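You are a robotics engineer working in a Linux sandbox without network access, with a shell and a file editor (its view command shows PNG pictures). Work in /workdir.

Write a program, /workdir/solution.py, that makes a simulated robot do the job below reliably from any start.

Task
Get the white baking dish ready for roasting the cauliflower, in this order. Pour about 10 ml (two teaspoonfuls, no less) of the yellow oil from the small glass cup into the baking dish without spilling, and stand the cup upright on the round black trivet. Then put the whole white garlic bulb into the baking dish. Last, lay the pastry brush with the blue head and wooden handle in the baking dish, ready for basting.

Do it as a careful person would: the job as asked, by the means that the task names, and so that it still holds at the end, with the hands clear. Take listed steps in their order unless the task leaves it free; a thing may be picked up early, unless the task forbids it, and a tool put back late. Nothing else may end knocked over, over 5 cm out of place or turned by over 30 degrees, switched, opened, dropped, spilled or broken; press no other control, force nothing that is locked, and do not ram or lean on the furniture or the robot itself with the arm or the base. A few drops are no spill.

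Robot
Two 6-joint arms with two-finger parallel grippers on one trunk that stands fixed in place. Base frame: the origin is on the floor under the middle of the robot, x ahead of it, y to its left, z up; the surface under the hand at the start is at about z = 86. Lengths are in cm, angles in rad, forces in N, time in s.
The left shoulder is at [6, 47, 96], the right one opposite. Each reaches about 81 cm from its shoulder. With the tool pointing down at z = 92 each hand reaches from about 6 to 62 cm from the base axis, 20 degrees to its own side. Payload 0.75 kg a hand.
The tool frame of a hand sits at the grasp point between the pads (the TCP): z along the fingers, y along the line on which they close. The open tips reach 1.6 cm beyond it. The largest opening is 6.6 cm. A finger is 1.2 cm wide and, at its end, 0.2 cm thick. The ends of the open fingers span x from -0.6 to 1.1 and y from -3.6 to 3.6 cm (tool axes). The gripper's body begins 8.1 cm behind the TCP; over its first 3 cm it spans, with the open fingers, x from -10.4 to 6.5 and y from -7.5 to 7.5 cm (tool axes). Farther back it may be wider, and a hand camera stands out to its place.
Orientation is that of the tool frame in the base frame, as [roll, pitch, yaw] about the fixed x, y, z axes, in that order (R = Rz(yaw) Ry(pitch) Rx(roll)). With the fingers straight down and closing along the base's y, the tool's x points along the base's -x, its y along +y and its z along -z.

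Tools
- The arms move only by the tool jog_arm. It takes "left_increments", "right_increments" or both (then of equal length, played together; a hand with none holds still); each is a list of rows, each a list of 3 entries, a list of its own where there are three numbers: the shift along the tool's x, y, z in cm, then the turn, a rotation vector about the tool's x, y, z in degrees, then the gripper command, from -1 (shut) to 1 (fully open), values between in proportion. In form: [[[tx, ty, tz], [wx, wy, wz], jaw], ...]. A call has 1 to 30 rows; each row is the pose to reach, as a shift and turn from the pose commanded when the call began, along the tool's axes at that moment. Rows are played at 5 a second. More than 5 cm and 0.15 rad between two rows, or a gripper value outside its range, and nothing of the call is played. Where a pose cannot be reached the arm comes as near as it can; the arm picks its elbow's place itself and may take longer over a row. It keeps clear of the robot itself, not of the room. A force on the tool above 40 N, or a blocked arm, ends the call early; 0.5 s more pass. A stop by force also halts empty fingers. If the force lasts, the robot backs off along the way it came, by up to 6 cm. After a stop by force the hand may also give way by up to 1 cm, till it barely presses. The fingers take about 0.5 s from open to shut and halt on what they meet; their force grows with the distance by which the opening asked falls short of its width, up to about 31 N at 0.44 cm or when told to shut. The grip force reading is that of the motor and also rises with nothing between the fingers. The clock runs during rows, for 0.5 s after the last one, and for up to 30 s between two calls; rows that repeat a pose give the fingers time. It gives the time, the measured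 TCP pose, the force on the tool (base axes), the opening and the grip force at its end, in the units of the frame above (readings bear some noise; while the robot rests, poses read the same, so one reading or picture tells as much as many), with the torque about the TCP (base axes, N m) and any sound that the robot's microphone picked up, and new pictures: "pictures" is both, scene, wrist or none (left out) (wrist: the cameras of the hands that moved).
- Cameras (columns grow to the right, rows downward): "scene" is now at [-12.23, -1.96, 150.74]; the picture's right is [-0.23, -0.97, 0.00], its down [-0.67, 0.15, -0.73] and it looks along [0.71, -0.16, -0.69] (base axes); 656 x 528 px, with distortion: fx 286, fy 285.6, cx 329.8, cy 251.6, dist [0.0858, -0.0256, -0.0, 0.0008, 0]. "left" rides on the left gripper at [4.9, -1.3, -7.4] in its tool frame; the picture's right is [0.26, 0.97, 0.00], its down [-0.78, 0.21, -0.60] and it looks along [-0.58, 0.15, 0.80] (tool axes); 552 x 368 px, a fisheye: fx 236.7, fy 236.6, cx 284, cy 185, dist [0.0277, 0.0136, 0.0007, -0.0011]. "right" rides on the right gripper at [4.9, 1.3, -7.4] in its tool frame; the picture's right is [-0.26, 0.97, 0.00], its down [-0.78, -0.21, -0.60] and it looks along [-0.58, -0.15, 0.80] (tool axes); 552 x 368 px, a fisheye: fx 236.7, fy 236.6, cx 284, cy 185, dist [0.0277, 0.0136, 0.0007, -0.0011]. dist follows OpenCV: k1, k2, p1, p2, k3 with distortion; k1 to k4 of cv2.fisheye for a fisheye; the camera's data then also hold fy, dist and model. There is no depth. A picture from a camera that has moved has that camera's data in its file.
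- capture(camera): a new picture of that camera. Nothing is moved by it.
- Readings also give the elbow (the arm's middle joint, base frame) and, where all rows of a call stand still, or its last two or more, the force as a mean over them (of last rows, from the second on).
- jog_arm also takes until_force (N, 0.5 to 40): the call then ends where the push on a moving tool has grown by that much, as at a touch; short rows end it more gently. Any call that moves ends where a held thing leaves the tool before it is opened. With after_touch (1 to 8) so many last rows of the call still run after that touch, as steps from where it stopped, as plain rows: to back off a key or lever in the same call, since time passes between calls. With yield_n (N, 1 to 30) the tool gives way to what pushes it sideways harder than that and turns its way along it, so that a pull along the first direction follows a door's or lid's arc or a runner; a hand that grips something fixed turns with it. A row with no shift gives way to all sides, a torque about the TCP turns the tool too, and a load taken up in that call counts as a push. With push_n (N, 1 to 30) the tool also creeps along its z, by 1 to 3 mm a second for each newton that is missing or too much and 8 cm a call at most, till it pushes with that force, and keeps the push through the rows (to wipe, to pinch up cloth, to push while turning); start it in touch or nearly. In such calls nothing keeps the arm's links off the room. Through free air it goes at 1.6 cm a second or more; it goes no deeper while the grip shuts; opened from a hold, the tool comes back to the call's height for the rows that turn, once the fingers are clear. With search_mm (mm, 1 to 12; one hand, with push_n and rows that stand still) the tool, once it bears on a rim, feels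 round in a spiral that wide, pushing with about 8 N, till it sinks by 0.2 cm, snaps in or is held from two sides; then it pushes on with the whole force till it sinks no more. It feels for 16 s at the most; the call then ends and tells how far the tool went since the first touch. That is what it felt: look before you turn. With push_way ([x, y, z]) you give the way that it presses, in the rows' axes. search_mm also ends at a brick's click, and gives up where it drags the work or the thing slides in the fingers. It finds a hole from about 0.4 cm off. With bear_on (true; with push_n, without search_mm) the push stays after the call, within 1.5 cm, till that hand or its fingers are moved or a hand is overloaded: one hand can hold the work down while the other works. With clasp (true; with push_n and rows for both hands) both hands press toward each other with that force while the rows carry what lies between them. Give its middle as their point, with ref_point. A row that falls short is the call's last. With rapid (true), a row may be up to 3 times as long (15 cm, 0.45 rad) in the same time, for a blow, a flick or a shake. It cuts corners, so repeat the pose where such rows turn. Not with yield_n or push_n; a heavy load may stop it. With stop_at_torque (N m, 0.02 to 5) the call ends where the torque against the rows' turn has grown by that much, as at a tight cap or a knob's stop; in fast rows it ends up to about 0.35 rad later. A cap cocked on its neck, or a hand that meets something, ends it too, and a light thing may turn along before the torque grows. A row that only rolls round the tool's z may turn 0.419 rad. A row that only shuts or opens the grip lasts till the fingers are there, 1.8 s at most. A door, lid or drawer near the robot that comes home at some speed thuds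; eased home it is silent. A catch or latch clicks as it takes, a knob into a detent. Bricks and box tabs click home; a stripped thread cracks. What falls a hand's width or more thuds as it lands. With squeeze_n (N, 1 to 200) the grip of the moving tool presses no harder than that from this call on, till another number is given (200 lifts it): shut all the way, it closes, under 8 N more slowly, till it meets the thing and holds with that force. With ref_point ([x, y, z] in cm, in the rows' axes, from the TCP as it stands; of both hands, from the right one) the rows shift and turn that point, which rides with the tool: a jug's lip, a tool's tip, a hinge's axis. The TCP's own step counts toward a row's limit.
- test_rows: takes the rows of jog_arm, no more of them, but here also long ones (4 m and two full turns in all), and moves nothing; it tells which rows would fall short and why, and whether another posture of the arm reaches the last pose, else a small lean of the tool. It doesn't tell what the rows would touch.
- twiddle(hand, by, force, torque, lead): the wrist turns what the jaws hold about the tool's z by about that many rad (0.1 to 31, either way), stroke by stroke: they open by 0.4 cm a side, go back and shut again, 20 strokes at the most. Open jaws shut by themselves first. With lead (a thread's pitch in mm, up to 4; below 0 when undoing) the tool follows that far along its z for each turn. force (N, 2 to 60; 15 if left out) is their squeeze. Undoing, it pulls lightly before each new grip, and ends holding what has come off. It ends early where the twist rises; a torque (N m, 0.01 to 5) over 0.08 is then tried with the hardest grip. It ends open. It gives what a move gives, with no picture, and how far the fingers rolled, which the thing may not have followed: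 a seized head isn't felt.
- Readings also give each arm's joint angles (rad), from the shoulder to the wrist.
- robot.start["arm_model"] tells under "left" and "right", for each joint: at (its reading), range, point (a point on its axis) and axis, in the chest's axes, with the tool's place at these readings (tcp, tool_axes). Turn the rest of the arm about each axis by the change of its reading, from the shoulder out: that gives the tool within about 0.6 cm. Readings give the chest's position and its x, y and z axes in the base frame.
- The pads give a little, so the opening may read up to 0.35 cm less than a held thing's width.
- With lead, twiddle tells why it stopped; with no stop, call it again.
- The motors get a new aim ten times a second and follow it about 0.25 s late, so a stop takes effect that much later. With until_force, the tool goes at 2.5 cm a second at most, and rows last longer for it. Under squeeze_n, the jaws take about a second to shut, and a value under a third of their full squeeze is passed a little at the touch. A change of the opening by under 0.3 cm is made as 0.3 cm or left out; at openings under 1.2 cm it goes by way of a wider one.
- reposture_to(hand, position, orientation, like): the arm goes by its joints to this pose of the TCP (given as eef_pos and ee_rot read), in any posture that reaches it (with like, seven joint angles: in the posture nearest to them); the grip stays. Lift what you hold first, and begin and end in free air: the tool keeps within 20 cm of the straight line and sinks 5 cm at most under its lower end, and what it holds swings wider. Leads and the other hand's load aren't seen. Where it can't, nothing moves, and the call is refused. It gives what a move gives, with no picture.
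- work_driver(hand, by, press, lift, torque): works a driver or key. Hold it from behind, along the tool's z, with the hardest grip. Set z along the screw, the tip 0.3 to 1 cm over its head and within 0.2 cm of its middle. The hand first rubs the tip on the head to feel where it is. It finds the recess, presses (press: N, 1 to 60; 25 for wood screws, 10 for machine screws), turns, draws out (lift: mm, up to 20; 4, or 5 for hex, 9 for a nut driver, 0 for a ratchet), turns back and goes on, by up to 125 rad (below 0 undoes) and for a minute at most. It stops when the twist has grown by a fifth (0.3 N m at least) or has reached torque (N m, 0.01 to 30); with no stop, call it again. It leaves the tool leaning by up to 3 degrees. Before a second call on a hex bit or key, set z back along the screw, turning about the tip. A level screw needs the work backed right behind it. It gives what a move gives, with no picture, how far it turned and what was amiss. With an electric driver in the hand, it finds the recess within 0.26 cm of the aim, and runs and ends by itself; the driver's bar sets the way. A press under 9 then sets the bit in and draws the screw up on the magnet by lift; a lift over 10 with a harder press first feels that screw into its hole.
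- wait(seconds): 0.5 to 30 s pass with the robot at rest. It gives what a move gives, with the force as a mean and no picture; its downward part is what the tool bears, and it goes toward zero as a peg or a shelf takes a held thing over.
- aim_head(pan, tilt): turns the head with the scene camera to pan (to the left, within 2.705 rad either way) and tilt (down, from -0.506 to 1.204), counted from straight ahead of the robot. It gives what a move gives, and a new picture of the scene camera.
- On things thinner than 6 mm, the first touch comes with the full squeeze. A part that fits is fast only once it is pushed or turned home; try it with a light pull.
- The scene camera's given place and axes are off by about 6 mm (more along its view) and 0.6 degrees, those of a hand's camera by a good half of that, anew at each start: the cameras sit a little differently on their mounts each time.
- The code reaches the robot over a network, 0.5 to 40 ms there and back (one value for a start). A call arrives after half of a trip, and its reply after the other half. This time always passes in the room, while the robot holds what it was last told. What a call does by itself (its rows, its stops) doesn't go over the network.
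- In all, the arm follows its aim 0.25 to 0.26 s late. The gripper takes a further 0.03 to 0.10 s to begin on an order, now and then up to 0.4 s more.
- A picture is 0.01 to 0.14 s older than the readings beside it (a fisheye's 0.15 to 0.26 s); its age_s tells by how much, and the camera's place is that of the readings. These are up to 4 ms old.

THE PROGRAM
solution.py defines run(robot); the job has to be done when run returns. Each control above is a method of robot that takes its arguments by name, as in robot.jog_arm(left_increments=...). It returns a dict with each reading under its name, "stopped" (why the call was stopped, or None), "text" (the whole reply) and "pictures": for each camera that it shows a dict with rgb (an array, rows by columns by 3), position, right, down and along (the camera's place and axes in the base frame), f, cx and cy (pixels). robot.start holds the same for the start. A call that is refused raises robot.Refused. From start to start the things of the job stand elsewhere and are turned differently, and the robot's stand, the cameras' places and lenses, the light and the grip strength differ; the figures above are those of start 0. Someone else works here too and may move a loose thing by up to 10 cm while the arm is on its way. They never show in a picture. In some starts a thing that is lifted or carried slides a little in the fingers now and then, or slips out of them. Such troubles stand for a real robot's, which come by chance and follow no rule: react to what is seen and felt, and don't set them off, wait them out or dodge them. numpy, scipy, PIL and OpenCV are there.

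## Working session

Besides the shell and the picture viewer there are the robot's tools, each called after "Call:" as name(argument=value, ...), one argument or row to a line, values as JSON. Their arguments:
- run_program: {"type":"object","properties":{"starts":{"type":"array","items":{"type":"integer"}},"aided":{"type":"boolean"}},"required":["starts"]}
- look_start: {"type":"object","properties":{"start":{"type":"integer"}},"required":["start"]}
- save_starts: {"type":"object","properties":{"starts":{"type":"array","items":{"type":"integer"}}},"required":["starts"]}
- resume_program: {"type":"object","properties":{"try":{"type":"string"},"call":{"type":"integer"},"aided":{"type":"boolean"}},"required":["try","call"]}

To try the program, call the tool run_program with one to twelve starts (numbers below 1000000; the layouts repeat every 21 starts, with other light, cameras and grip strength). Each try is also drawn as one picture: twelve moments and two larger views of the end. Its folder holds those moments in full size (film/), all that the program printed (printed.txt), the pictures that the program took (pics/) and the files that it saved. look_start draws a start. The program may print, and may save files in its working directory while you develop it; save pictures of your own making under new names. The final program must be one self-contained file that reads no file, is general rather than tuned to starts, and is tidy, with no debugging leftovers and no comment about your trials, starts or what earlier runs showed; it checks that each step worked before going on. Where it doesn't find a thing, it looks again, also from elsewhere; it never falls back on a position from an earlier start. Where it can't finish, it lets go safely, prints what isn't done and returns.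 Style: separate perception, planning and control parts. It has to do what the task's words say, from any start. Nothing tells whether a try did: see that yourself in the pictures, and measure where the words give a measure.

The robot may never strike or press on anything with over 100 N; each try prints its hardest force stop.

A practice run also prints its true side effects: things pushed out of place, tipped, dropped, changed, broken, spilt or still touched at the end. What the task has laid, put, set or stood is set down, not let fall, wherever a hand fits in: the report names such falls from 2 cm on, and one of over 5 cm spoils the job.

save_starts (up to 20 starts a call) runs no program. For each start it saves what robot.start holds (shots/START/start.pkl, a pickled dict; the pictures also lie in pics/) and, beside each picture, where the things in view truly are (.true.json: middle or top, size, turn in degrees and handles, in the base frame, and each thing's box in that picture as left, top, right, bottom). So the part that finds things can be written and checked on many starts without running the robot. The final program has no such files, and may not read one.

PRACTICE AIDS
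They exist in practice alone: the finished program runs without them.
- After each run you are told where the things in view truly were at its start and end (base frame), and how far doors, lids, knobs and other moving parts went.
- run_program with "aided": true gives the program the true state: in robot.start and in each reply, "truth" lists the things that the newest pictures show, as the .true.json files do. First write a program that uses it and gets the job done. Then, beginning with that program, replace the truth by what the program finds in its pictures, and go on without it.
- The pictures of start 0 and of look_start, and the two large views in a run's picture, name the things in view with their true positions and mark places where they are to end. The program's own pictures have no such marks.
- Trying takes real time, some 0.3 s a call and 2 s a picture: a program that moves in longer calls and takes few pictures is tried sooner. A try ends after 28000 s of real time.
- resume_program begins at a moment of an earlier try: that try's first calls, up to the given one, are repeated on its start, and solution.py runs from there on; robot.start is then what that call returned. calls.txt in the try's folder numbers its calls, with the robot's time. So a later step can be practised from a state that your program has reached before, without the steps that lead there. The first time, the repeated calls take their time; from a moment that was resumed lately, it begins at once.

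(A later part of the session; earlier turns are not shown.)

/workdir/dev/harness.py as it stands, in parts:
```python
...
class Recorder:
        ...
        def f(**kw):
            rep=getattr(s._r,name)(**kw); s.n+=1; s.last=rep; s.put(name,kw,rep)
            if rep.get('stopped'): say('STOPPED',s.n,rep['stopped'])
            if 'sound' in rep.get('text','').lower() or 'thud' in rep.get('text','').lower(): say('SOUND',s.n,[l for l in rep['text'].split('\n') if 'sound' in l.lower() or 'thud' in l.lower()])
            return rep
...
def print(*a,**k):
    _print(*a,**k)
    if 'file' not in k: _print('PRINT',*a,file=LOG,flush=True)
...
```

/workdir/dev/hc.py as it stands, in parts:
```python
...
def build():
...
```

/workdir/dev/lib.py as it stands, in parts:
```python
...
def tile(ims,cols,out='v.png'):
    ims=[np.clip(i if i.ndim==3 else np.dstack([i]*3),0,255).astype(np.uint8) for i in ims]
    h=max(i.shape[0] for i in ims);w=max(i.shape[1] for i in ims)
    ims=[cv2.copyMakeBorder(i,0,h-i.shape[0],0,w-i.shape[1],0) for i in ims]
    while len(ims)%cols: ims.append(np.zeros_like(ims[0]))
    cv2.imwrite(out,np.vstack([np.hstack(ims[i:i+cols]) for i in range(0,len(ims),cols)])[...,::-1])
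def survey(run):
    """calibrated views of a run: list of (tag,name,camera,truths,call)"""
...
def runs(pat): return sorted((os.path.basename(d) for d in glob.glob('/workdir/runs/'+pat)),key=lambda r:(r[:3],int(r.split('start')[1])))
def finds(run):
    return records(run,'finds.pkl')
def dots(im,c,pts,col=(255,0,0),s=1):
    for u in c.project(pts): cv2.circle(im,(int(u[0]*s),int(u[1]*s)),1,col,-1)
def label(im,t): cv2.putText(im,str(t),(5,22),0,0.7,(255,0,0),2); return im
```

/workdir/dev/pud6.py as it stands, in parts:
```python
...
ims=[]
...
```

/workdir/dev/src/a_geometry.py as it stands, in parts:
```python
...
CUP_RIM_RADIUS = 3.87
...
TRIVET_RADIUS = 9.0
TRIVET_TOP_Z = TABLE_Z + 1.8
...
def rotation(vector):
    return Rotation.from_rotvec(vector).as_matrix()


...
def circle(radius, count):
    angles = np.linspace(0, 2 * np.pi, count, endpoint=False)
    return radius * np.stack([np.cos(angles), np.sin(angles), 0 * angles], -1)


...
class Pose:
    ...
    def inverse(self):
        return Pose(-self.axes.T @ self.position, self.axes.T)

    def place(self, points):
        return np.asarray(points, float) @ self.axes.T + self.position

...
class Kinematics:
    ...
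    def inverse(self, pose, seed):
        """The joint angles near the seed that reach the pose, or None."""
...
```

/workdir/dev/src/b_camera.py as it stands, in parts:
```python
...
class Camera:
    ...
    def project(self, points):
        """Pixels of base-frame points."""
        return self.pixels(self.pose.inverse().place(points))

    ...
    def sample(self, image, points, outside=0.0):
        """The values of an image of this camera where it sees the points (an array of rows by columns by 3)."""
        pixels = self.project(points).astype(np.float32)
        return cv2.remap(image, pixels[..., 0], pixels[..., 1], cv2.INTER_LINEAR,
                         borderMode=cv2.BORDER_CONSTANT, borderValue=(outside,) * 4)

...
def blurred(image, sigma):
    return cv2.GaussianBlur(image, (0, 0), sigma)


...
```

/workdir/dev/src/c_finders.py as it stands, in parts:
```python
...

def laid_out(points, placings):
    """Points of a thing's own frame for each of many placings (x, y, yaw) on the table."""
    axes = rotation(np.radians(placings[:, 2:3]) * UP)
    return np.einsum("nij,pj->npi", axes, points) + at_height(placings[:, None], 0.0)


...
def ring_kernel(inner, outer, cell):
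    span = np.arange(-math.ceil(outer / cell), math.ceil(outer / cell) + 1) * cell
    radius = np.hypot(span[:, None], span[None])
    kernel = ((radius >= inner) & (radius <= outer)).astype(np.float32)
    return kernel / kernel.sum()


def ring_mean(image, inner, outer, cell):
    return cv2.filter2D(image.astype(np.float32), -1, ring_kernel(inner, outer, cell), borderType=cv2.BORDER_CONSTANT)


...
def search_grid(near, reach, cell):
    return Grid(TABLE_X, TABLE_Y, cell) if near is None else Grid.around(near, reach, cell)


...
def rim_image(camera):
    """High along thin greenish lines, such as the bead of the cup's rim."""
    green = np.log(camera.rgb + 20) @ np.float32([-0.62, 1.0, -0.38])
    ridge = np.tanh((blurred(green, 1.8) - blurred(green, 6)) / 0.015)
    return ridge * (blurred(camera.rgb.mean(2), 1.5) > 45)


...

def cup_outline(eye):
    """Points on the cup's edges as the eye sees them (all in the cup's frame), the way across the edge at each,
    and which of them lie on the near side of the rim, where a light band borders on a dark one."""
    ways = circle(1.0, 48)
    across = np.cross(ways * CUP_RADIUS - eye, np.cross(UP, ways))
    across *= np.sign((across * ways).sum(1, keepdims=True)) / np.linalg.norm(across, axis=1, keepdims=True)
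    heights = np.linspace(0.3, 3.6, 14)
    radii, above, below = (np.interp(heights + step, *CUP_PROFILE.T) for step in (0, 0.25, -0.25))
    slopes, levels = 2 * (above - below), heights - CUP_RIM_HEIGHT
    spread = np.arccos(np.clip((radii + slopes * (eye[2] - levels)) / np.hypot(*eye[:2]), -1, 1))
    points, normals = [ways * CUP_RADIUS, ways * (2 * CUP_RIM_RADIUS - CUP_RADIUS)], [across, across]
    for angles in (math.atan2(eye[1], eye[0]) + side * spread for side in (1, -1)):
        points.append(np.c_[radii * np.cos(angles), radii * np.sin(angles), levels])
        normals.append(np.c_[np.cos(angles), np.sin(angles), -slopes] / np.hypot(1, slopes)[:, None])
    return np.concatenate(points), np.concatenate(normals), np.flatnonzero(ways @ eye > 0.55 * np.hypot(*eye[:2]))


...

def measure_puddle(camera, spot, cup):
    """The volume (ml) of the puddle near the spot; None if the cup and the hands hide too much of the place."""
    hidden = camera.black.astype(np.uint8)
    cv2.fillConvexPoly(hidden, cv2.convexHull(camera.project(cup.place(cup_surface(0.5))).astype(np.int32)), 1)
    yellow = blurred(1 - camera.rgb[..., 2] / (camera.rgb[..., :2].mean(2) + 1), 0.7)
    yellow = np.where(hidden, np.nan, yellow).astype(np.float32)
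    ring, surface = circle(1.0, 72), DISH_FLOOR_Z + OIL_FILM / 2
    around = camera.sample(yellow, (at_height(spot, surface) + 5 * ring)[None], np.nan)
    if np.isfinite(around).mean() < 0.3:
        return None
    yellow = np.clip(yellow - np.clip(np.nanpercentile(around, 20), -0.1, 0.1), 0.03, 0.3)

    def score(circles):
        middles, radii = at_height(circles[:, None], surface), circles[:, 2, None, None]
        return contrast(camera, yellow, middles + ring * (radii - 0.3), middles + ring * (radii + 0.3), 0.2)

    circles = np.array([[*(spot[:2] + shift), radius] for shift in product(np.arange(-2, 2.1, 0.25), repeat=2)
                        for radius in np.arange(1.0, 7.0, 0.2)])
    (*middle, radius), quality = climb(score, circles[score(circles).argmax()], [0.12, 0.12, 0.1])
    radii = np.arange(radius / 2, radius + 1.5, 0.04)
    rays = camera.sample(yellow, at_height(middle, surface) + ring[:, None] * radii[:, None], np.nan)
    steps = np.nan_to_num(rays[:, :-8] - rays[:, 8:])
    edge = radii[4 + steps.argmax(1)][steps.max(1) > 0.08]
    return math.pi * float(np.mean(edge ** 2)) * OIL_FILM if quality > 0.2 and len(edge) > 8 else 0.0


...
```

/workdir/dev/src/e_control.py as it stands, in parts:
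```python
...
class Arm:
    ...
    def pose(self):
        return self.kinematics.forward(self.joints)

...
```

View /workdir/dev/v.png

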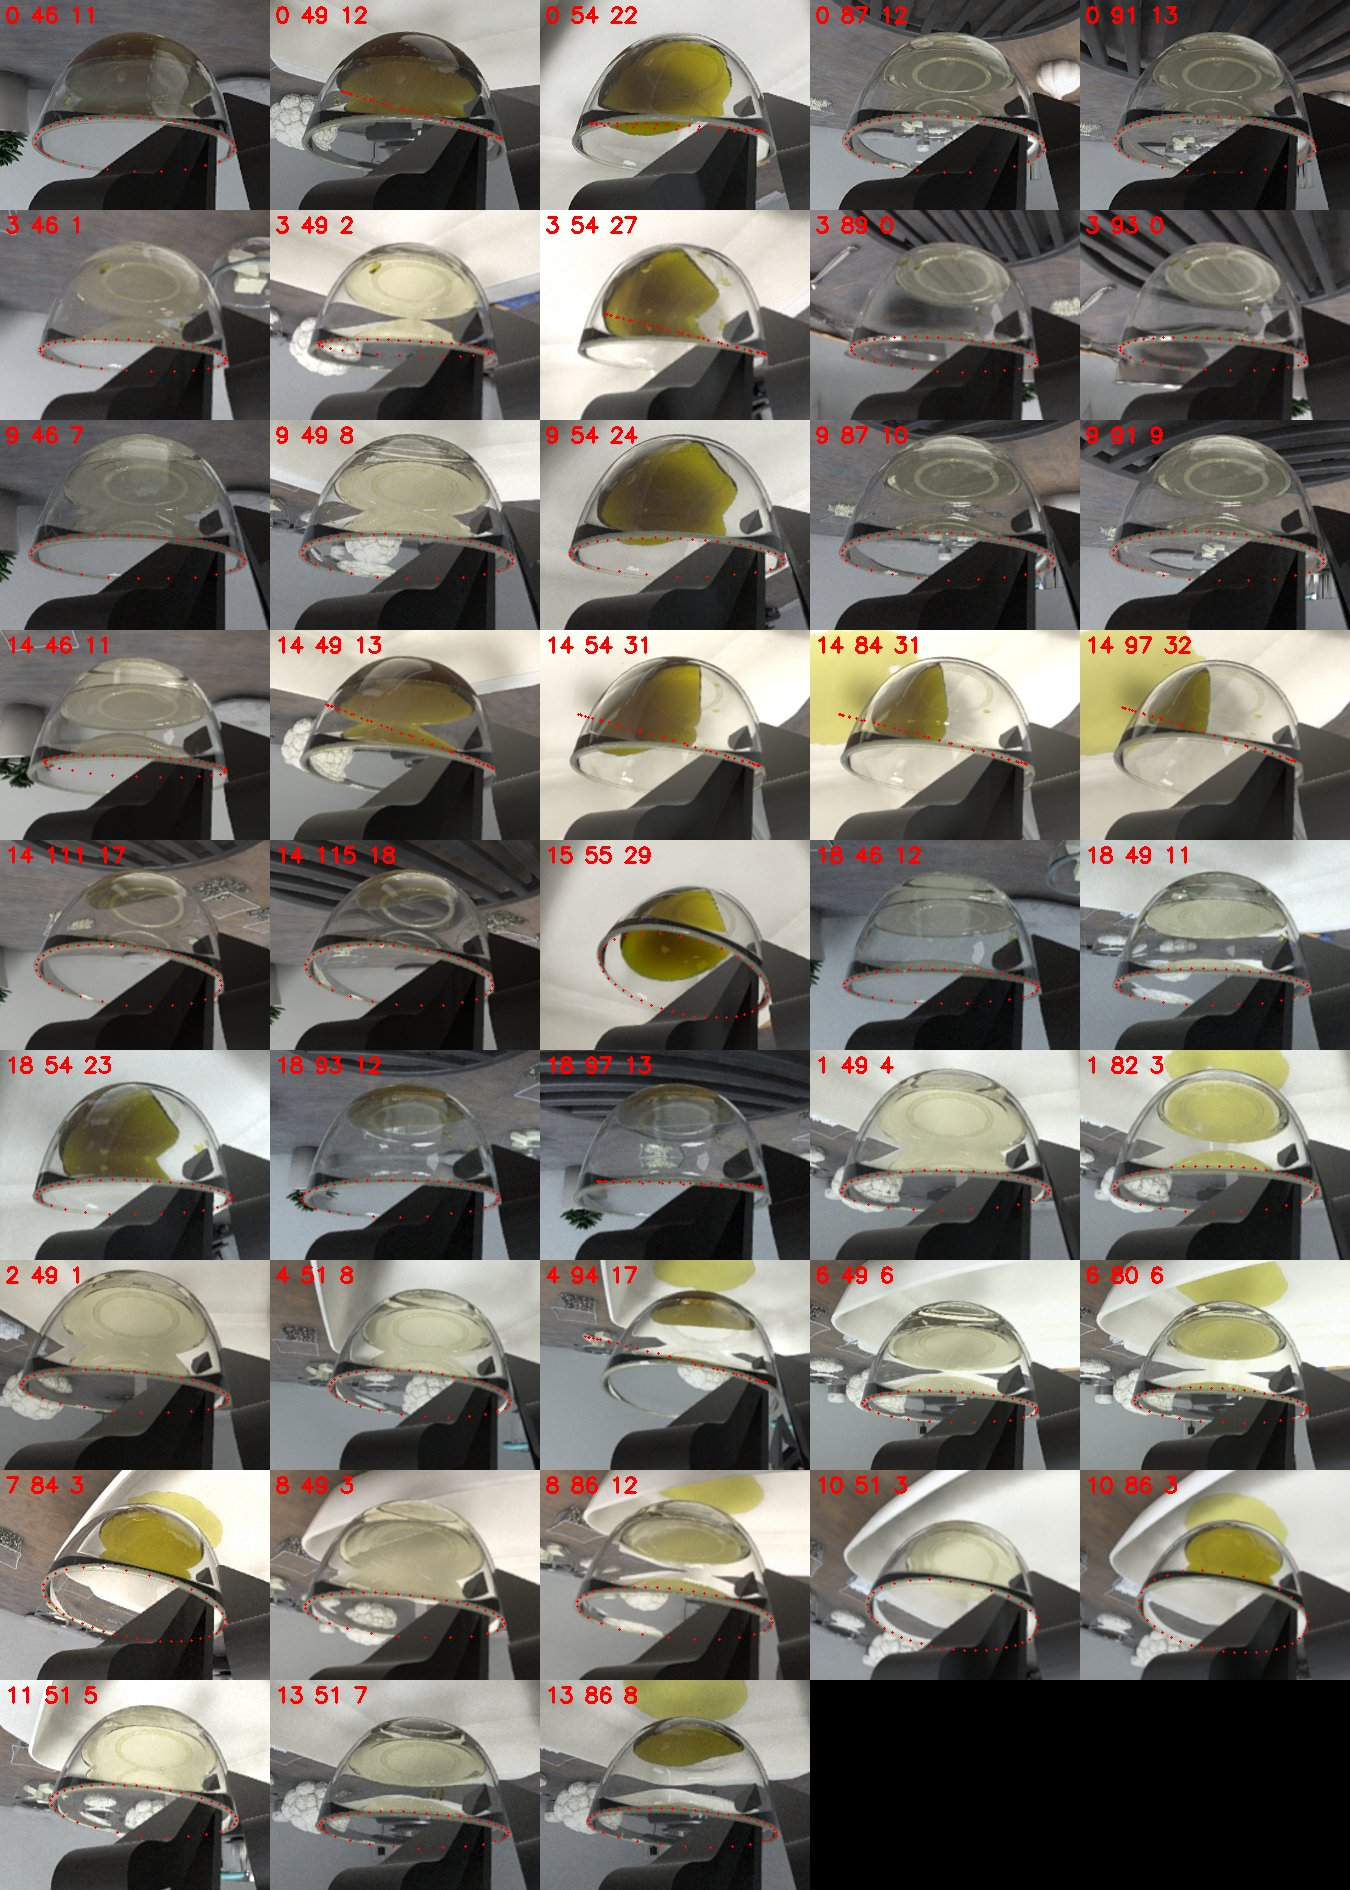

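```bash
cd /workdir/dev && cat > hc2.py <<'E'
from hc import *
def fhc(camera, expected):
    yellow = 1 - camera.rgb[..., 2] / (camera.rgb[..., :2].mean(2) + 1)
    ridge = (rim_image(camera) * (blurred(yellow, 1) < Y)).astype(np.float32)
    pinch, usual = np.array([0, CUP_RIM_RADIUS, -1.0]), np.array([8, 10, 0.6, 0.3, 0.5])
    rim = circle(CUP_RIM_RADIUS, 72); eye=expected.inverse().place(camera.pose.position)
    def swings(changes):
        return rotation(np.radians(changes[:, :3] * [1, 1, 0]))
    def score(changes):
        axes=swings(changes)
        points = np.einsum("nij,pj->npi", axes, rim - pinch) + pinch + changes[:, None, 2:]
        above = ((eye - points[:, 0]) * axes[:, :, 2]).sum(1) > E0
        pts=expected.place(points)
        px=camera.project(pts); w=np.linalg.norm(np.roll(px,1,1)-np.roll(px,-1,1),axis=-1)**W
        return above*(camera.sample(ridge, pts)*w).sum(1)/w.sum(1) - PR * ((changes / usual) ** 2).sum(1)
    chance, changes, spread = np.random.default_rng(0), np.zeros((1, 5)), usual
    for _ in range(8):
        tries = changes[chance.integers(len(changes), size=2000)] + spread * chance.normal(size=(2000, 5))
        changes = np.r_[changes, tries]
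        scores = score(changes)
        changes, spread = changes[np.argsort(-scores)[:25]], spread * 0.6
    swing = swings(changes)[0]
    return expected @ Pose(pinch + changes[0, 2:] - swing @ pinch, swing), scores.max(), changes[0]
D=build()
for k,(W,PR,Y,E0) in enumerate(((0,0.006,0.3,0.7),(1,0.006,0.3,0.7),(0,0.012,0.3,0.7),(0,0.006,9,0.7),(0,0.006,0.3,0.3))):
    E=[]; ims=[]
    for r,n,tag,c,e,t,off in D:
        g,q,ch=fhc(c,e); tilt=math.degrees(math.acos(g.axes[2,2])); pe=g.place([0,0,-2.1])-t['centre']-off
        E.append([tilt-t['tilt'],*pe,q])
        if k==0:
            print(r,n,tag[-28:-17],t['tilt'],round(tilt,1),pe,round(q,2),ch)
            if abs(tilt-t['tilt'])>3.5 or np.linalg.norm(pe)>0.8 or q<0.3:
                a=c.rgb.clip(0,255).astype(np.uint8).copy(); dots(a,c,g.place(circle(CUP_RIM_RADIUS,36))); ims.append(label(a[40:250,60:330].copy(),f'{r[9:]} {n} {t["tilt"]}'))
    E=np.array(E); print(W,PR,Y,E0,len(E),'mean',E.mean(0),'std',E.std(0),'max',np.abs(E).max(0),'qmin',E[:,4].min())
    if ims: tile(ims,5)
E
python hc2.py
```

```text
026_start0 46 il/take_cup 11 10.8 [-0.11  0.09 -0.05] 0.47 [-4.11 -9.93  0.24 -0.04  0.01]
026_start0 49 pour_oil 12 11.0 [-0.02  0.05 -0.17] 0.36 [-4.05 -9.65  0.23 -0.16 -0.04]
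026_start0 54 oil/tip_cup 22 22.5 [-0.03  0.01 -0.15] 0.33 [-3.7  -8.69  0.21 -0.09 -0.01]
026_start0 87 stand_cup 12 12.5 [-0.03  0.07  0.1 ] 0.49 [ -4.54 -10.57   0.25  -0.13  -0.03]
026_start0 91 stand_cup 13 12.9 [-0.05  0.09  0.12] 0.52 [ -4.74 -10.62   0.27  -0.19  -0.05]
026_start3 46 il/take_cup 1 0.5 [ 0.07 -0.06  0.03] 0.43 [-0.72 -0.2   0.22 -0.11  0.07]
026_start3 49 pour_oil 2 1.3 [-0.04 -0.17  0.28] 0.43 [-0.68 -0.64  0.28 -0.09  0.1 ]
026_start3 54 oil/tip_cup 27 26.8 [-0.01 -0.1   0.08] 0.32 [-0.7   0.22  0.27 -0.13 -0.04]
026_start3 89 stand_cup 0 0.5 [ 0.06 -0.11  0.09] 0.52 [-0.43 -0.98  0.29 -0.05  0.06]
026_start3 93 stand_cup 0 0.6 [ 0.08 -0.18  0.11] 0.56 [-0.27 -0.47  0.29 -0.04  0.01]
026_start9 46 il/take_cup 7 7.1 [-0.06  0.07  0.03] 0.44 [-1.84 -7.77  0.21 -0.18  0.04]
026_start9 49 pour_oil 8 8.7 [0.2  0.79 0.07] 0.46 [-1.83 -7.89  0.23 -0.25  0.09]
026_start9 54 oil/tip_cup 24 24.5 [ 0.28  0.74 -0.01] 0.34 [-1.58 -7.14  0.25 -0.27  0.04]
026_start9 87 stand_cup 10 9.8 [-0.36  0.74 -0.04] 0.47 [-2.36 -8.59  0.33 -0.26  0.08]
026_start9 91 stand_cup 9 10.2 [-0.42  0.74  0.01] 0.5 [-2.46 -9.05  0.27 -0.28  0.11]
026_start14 46 il/take_cup 11 5.1 [ 0.62  0.2  -0.63] 0.34 [ 2.56 -3.71  1.07 -0.24 -0.23]
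026_start14 49 pour_oil 13 13.5 [-0.19 -0.23 -0.17] 0.26 [ -0.71 -13.13   0.53  -0.03  -0.04]
026_start14 54 oil/tip_cup 31 30.3 [-0.31 -0.43 -0.13] 0.3 [  0.02 -12.17   0.47   0.02   0.07]
026_start14 84 oil/tip_cup 31 30.6 [-0.2  -0.33 -0.27] 0.34 [  0.22 -13.46   0.55  -0.06  -0.01]
026_start14 97 oil/tip_cup 32 31.8 [-0.06 -0.03 -0.21] 0.27 [ -1.06 -18.11   1.06  -0.13   0.04]
026_start14 111 stand_cup 17 17.3 [ 0.46 -0.34  0.09] 0.42 [ -1.46 -16.68   0.9   -0.34  -0.13]
026_start14 115 stand_cup 18 17.3 [ 0.5  -0.35  0.09] 0.42 [ -1.44 -16.41   0.94  -0.31  -0.17]
026_start15 47 il/take_cup 1 0.9 [-0.08 -0.05  0.05] 0.48 [0.31 0.83 0.45 0.73 0.13]
026_start15 50 pour_oil 3 1.6 [-0.21 -0.25 -0.06] 0.48 [ 0.9  -1.59  0.51  0.64  0.07]
026_start15 55 oil/tip_cup 29 28.5 [-0.12 -0.27  0.01] 0.26 [ 0.66 -0.67  0.56  0.63  0.02]
026_start15 82 stand_cup 2 2.1 [ 0.19 -0.28  0.19] 0.52 [ 0.44 -2.4   0.49  0.55  0.06]
026_start15 86 stand_cup 3 2.0 [ 0.19 -0.29  0.14] 0.49 [ 0.51 -1.65  0.49  0.6   0.04]
026_start18 46 il/take_cup 12 12.4 [ 0.22 -0.08 -0.06] 0.43 [ -2.97 -11.61   0.52  -0.15   0.12]
026_start18 49 pour_oil 11 11.7 [-0.07 -0.58  0.03] 0.41 [ -3.03 -11.72   0.45  -0.15   0.18]
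026_start18 54 oil/tip_cup 23 22.6 [-0.03 -0.54  0.07] 0.36 [ -3.22 -11.55   0.47  -0.16   0.1 ]
026_start18 93 stand_cup 12 11.5 [-0.23 -0.6  -0.11] 0.47 [ -3.55 -10.95  -0.13  -0.05   0.03]
026_start18 97 stand_cup 13 2.8 [ 0.3  -0.25 -1.29] 0.35 [ 1.14 -2.2   0.67 -0.23 -0.74]
027_start1 49 pour_oil 4 4.0 [0.16 0.08 0.18] 0.47 [-3.24 -0.61  0.18  0.05 -0.15]
027_start1 82 pour_oil 3 4.3 [0.13 0.14 0.16] 0.46 [-3.54 -1.86  0.29  0.05 -0.1 ]
027_start2 49 pour_oil 1 1.2 [0.08 0.11 0.21] 0.47 [-0.09 -1.41  0.47 -0.22  0.04]
027_start2 84 pour_oil 1 2.5 [0.11 0.16 0.15] 0.39 [-0.68 -2.39  0.46 -0.26 -0.01]
027_start4 51 pour_oil 8 8.3 [0.35 0.52 0.3 ] 0.46 [-0.19 -8.82  0.45 -0.08  0.19]
027_start4 94 pour_oil 17 18.1 [0.31 0.5  0.24] 0.45 [ -0.15 -12.83   0.6   -0.07   0.1 ]
027_start5 49 pour_oil 1 0.2 [0.15 0.25 0.24] 0.55 [ 0.26 -0.47  0.06 -0.08 -0.05]
027_start5 82 pour_oil 10 9.7 [0.09 0.11 0.28] 0.48 [ 0.8  -8.66  0.33 -0.17 -0.12]
027_start6 49 pour_oil 6 5.9 [ 0.26  0.56 -0.05] 0.44 [-1.59 -5.84  0.3  -0.07  0.13]
027_start6 80 pour_oil 6 6.9 [ 0.28  0.61 -0.03] 0.47 [-1.18 -6.66  0.32 -0.08  0.04]
027_start7 49 pour_oil 1 0.7 [-0.18 -0.42  0.18] 0.49 [1.18 0.23 0.04 0.07 0.12]
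027_start7 84 pour_oil 3 4.3 [-0.04 -0.32  0.08] 0.38 [-0.19 -1.22  0.1   0.09 -0.08]
027_start8 49 pour_oil 3 3.5 [ 0.01  0.05 -0.05] 0.46 [-0.35 -3.7   0.34  0.12 -0.12]
027_start8 86 pour_oil 12 12.3 [-0.04  0.01 -0.07] 0.43 [-0.29 -4.65  0.41  0.16 -0.14]
027_start10 51 pour_oil 3 3.4 [ 0.06 -0.05 -0.08] 0.39 [-3.5  -0.59  0.32 -0.07 -0.2 ]
027_start10 86 pour_oil 3 5.0 [ 0.08 -0.04 -0.21] 0.29 [-4.56 -2.27  0.4  -0.06 -0.38]
027_start11 51 pour_oil 5 5.3 [-0.02  0.01  0.16] 0.44 [ 0.04 -5.48  0.28 -0.08  0.16]
027_start11 82 pour_oil 3 4.1 [0.07 0.11 0.14] 0.39 [-0.05 -6.82  0.39 -0.14  0.2 ]
027_start12 49 pour_oil 4 5.1 [-0.27 -0.09  0.03] 0.51 [-0.25 -5.01  0.28  0.1  -0.17]
027_start12 82 pour_oil 5 5.0 [-0.24 -0.07 -0.01] 0.52 [-1.12 -4.65  0.32 -0.02 -0.25]
027_start13 51 pour_oil 7 7.4 [-0.12 -0.18 -0.15] 0.43 [-1.68 -7.36  0.17  0.08 -0.01]
027_start13 86 pour_oil 8 8.0 [-0.16 -0.31 -0.26] 0.47 [-0.78 -8.02  0.09 -0.03 -0.  ]
027_start16 51 pour_oil 13 12.3 [-0.37 -0.47  0.12] 0.44 [  1.62 -12.64   0.66  -0.07  -0.38]
0 0.006 0.3 0.7 55 mean [-0.14  0.02 -0.01 -0.    0.43] std [1.73 0.22 0.34 0.24 0.07] max [10.17  0.62  0.79  1.29  0.56] qmin 0.25799847244259955
1 0.006 0.3 0.7 55 mean [ 0.23 -0.   -0.03  0.03  0.43] std [0.92 0.22 0.33 0.15 0.11] max [4.11 0.52 0.79 0.41 0.6 ] qmin 0.10138696270413008
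0 0.012 0.3 0.7 55 mean [-0.1  -0.01 -0.03  0.01  0.42] std [1.54 0.21 0.34 0.22 0.08] max [10.05  0.45  0.77  1.29  0.56] qmin 0.23017805232183847
0 0.006 9 0.7 55 mean [ 0.15 -0.01 -0.02 -0.01  0.43] std [2.01 0.25 0.34 0.29 0.07] max [10.17  1.09  0.79  1.32  0.56] qmin 0.24652666113252586
0 0.006 0.3 0.3 55 mean [ 0.16 -0.02 -0.06 -0.03  0.43] std [1.85 0.33 0.4  0.31 0.08] max [9.56 1.47 1.78 1.45 0.56] qmin 0.1254302790815668
```

```bash
cd /workdir/dev && python - <<'E'
p='src/c_finders.py'; s=open(p).read()
a=s.index('def cup_outline'); b=s.index('def measure_puddle')
s=s[:a]+'''def yellowness(camera):
    return blurred(1 - camera.rgb[..., 2] / (camera.rgb[..., :2].mean(2) + 1), 0.7)


def find_held_cup(camera, expected):
    """The pose of the held cup's rim, which may have swung about its pinched wall or slid; None if not seen."""
    ridge, eye = rim_image(camera) * (yellowness(camera) < 0.3), expected.inverse().place(camera.pose.position)
    rim, pinch = circle(CUP_RIM_RADIUS, 72), np.array([0, CUP_RIM_RADIUS, -1.0])

    def swings(changes):
        return rotation(np.radians(changes[:, :3] * [1, 1, 0]))

    def score(changes):
        axes = swings(changes)
        points = np.einsum("nij,pj->npi", axes, rim - pinch) + pinch + changes[:, None, 2:]
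        seen_from_above = ((eye - points[:, 0]) * axes[:, :, 2]).sum(1) > 1.0
        return seen_from_above * camera.sample(ridge, expected.place(points)).mean(1)

    change, quality = scatter(score, [6, 12, 0.6, 0.3, 0.4])
    swing = swings(change[None])[0]
    return expected @ Pose(pinch + change[2:] - swing @ pinch, swing) if quality > 0.25 else None


'''+s[b:]
s=s.replace('''    yellow = blurred(1 - camera.rgb[..., 2] / (camera.rgb[..., :2].mean(2) + 1), 0.7)
    yellow = np.where(hidden, np.nan, yellow).astype(np.float32)
''','''    yellow = np.where(hidden, np.nan, yellowness(camera)).astype(np.float32)
''')
s=s.replace('''def laid_out(''','''def scatter(score, usual, rounds=8, count=3000):
    """The change from zero with the best score, searched at random; changes beyond the usual ones count for less."""
    chance, usual = np.random.default_rng(0), np.array(usual, float)
    best, spread = np.zeros((1, len(usual))), usual
    for _ in range(rounds):
        changes = np.r_[best, best[chance.integers(len(best), size=count)] + spread * chance.normal(size=(count, len(usual)))]
        scores = score(changes) - 0.006 * ((changes / usual) ** 2).sum(1)
        best, spread = changes[np.argsort(-scores)[:40]], spread * 0.6
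    return best[0], float(scores.max())


def laid_out(''')
open(p,'w').write(s)
E
cat > hc3.py <<'E'
from hc import *
import hc
D=build(); E=[]
for r,n,tag,c,e,t,off in D:
    t0=time.time(); g=find_held_cup(c,e); dt=time.time()-t0
    if g is None: print(r,n,None); continue
    tilt=math.degrees(math.acos(g.axes[2,2])); pe=g.place([0,0,-2.1])-t['centre']-off
    E.append([tilt-t['tilt'],*pe])
    if abs(tilt-t['tilt'])>2 or abs(pe[2])>0.4: print(r,n,t['tilt'],round(tilt,1),pe)
E=np.array(E); print(len(E),'mean',E.mean(0),'std',E.std(0),'max',np.abs(E).max(0),dt)
E
python hc3.py
cat > tv.py <<'E'
from lib import *
def fitmap(camera, grid):
    down, across = np.gradient(blurred(camera.sample(camera.bright, grid.points(TRIVET_TOP_Z), np.nan), 0.8))
    slope = np.nan_to_num(across + 1j * down)
    grain = (slope ** 2 / (np.abs(slope) ** 2 + 0.03 ** 2)).astype(np.complex64)
    kernel = ring_kernel(TRIVET_RADIUS - 1.3, TRIVET_RADIUS + 0.1, grid.cell)
    span = np.arange(len(kernel)) - len(kernel) // 2
    twice = 2 * np.arctan2(span[:, None], span[None])
    ring = sum(cv2.filter2D(part.copy(), -1, kernel * wave(twice), borderType=cv2.BORDER_CONSTANT)
               for part, wave in ((grain.real, np.cos), (grain.imag, np.sin)))
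    bars = np.hypot(*(ring_mean(part, 0, TRIVET_RADIUS - 1.5, grid.cell) for part in (grain.real, grain.imag)))
    return np.sqrt(np.maximum(ring, 0) * bars)
for r in runs('02[6-9]_*'):
    S=survey(r); P=[f[1] for f in finds(r) if f[0]=='find_trivet']; out=[]
    for tag,name,c,T,n in S:
        if name=='scene' and (n in P[:3] or tag=='stand_cup'):
            g=search_grid(None,0,0.25); m=fitmap(c,g); d=np.hypot(*(g.xy-T['trivet']['centre'][:2]).transpose(2,0,1))
            out.append(f'{n}: {m[d<2].max():.2f}/{m[(d>3.5)&(d<12)].max():.2f}/{m[d>12].max():.2f}')
    print(r,'  '.join(out[:4]))
E
python tv.py
```

```text
026_start18 97 13 3.1 [ 0.34 -0.25 -1.29]
55 mean [-0.08  0.   -0.02  0.01] std [1.52 0.21 0.34 0.23] max [9.88 0.5  0.78 1.29] 0.18468117713928223
026_start0 36: 0.61/0.52/0.30  85: 0.63/0.54/0.30  89: 0.51/0.49/0.30
026_start3 36: 0.62/0.43/0.31  87: 0.43/0.25/0.31  91: 0.50/0.41/0.28
026_start9 36: 0.63/0.42/0.28  85: 0.39/0.32/0.28  89: 0.57/0.45/0.28
026_start14 36: 0.61/0.49/0.26  109: 0.27/0.22/0.27  113: 0.48/0.46/0.26
026_start15 36: 0.62/0.50/0.35  80: 0.61/0.50/0.36  84: 0.48/0.45/0.32
026_start18 36: 0.61/0.45/0.27  91: 0.44/0.26/0.27  95: 0.55/0.42/0.27
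027_start1 36: 0.58/0.42/0.31  84: 0.18/0.16/0.31  86: 0.48/0.39/0.27
027_start2 36: 0.43/0.27/0.38  86: 0.36/0.25/0.38  88: 0.30/0.21/0.37  90: 0.27/0.20/0.35
027_start4 36: 0.65/0.51/0.38  96: 0.29/0.21/0.39  98: 0.45/0.45/0.38  100: 0.31/0.34/0.38
027_start5 36: 0.62/0.45/0.31  84: 0.45/0.40/0.31  86: 0.47/0.46/0.26
027_start6 36: 0.62/0.51/0.38  82: 0.61/0.51/0.38  84: 0.56/0.49/0.38
027_start7 36: 0.62/0.50/0.32  86: 0.42/0.39/0.32  88: 0.54/0.44/0.29
027_start8 36: 0.63/0.42/0.31  88: 0.26/0.17/0.31  90: 0.56/0.42/0.32
027_start10 36: 0.62/0.43/0.41  88: 0.42/0.29/0.41  90: 0.52/0.42/0.30
027_start11 36: 0.60/0.47/0.36  84: 0.40/0.38/0.36  86: 0.39/0.35/0.35  88: 0.42/0.38/0.35
027_start12 36: 0.59/0.43/0.28  84: 0.61/0.44/0.31  86: 0.49/0.40/0.28
027_start13 36: 0.60/0.41/0.37  88: 0.57/0.46/0.38  90: 0.51/0.39/0.38
027_start16 36: 0.63/0.41/0.39  84: 0.63/0.41/0.39  136: 0.60/0.38/0.39  138: 0.43/0.31/0.39
```

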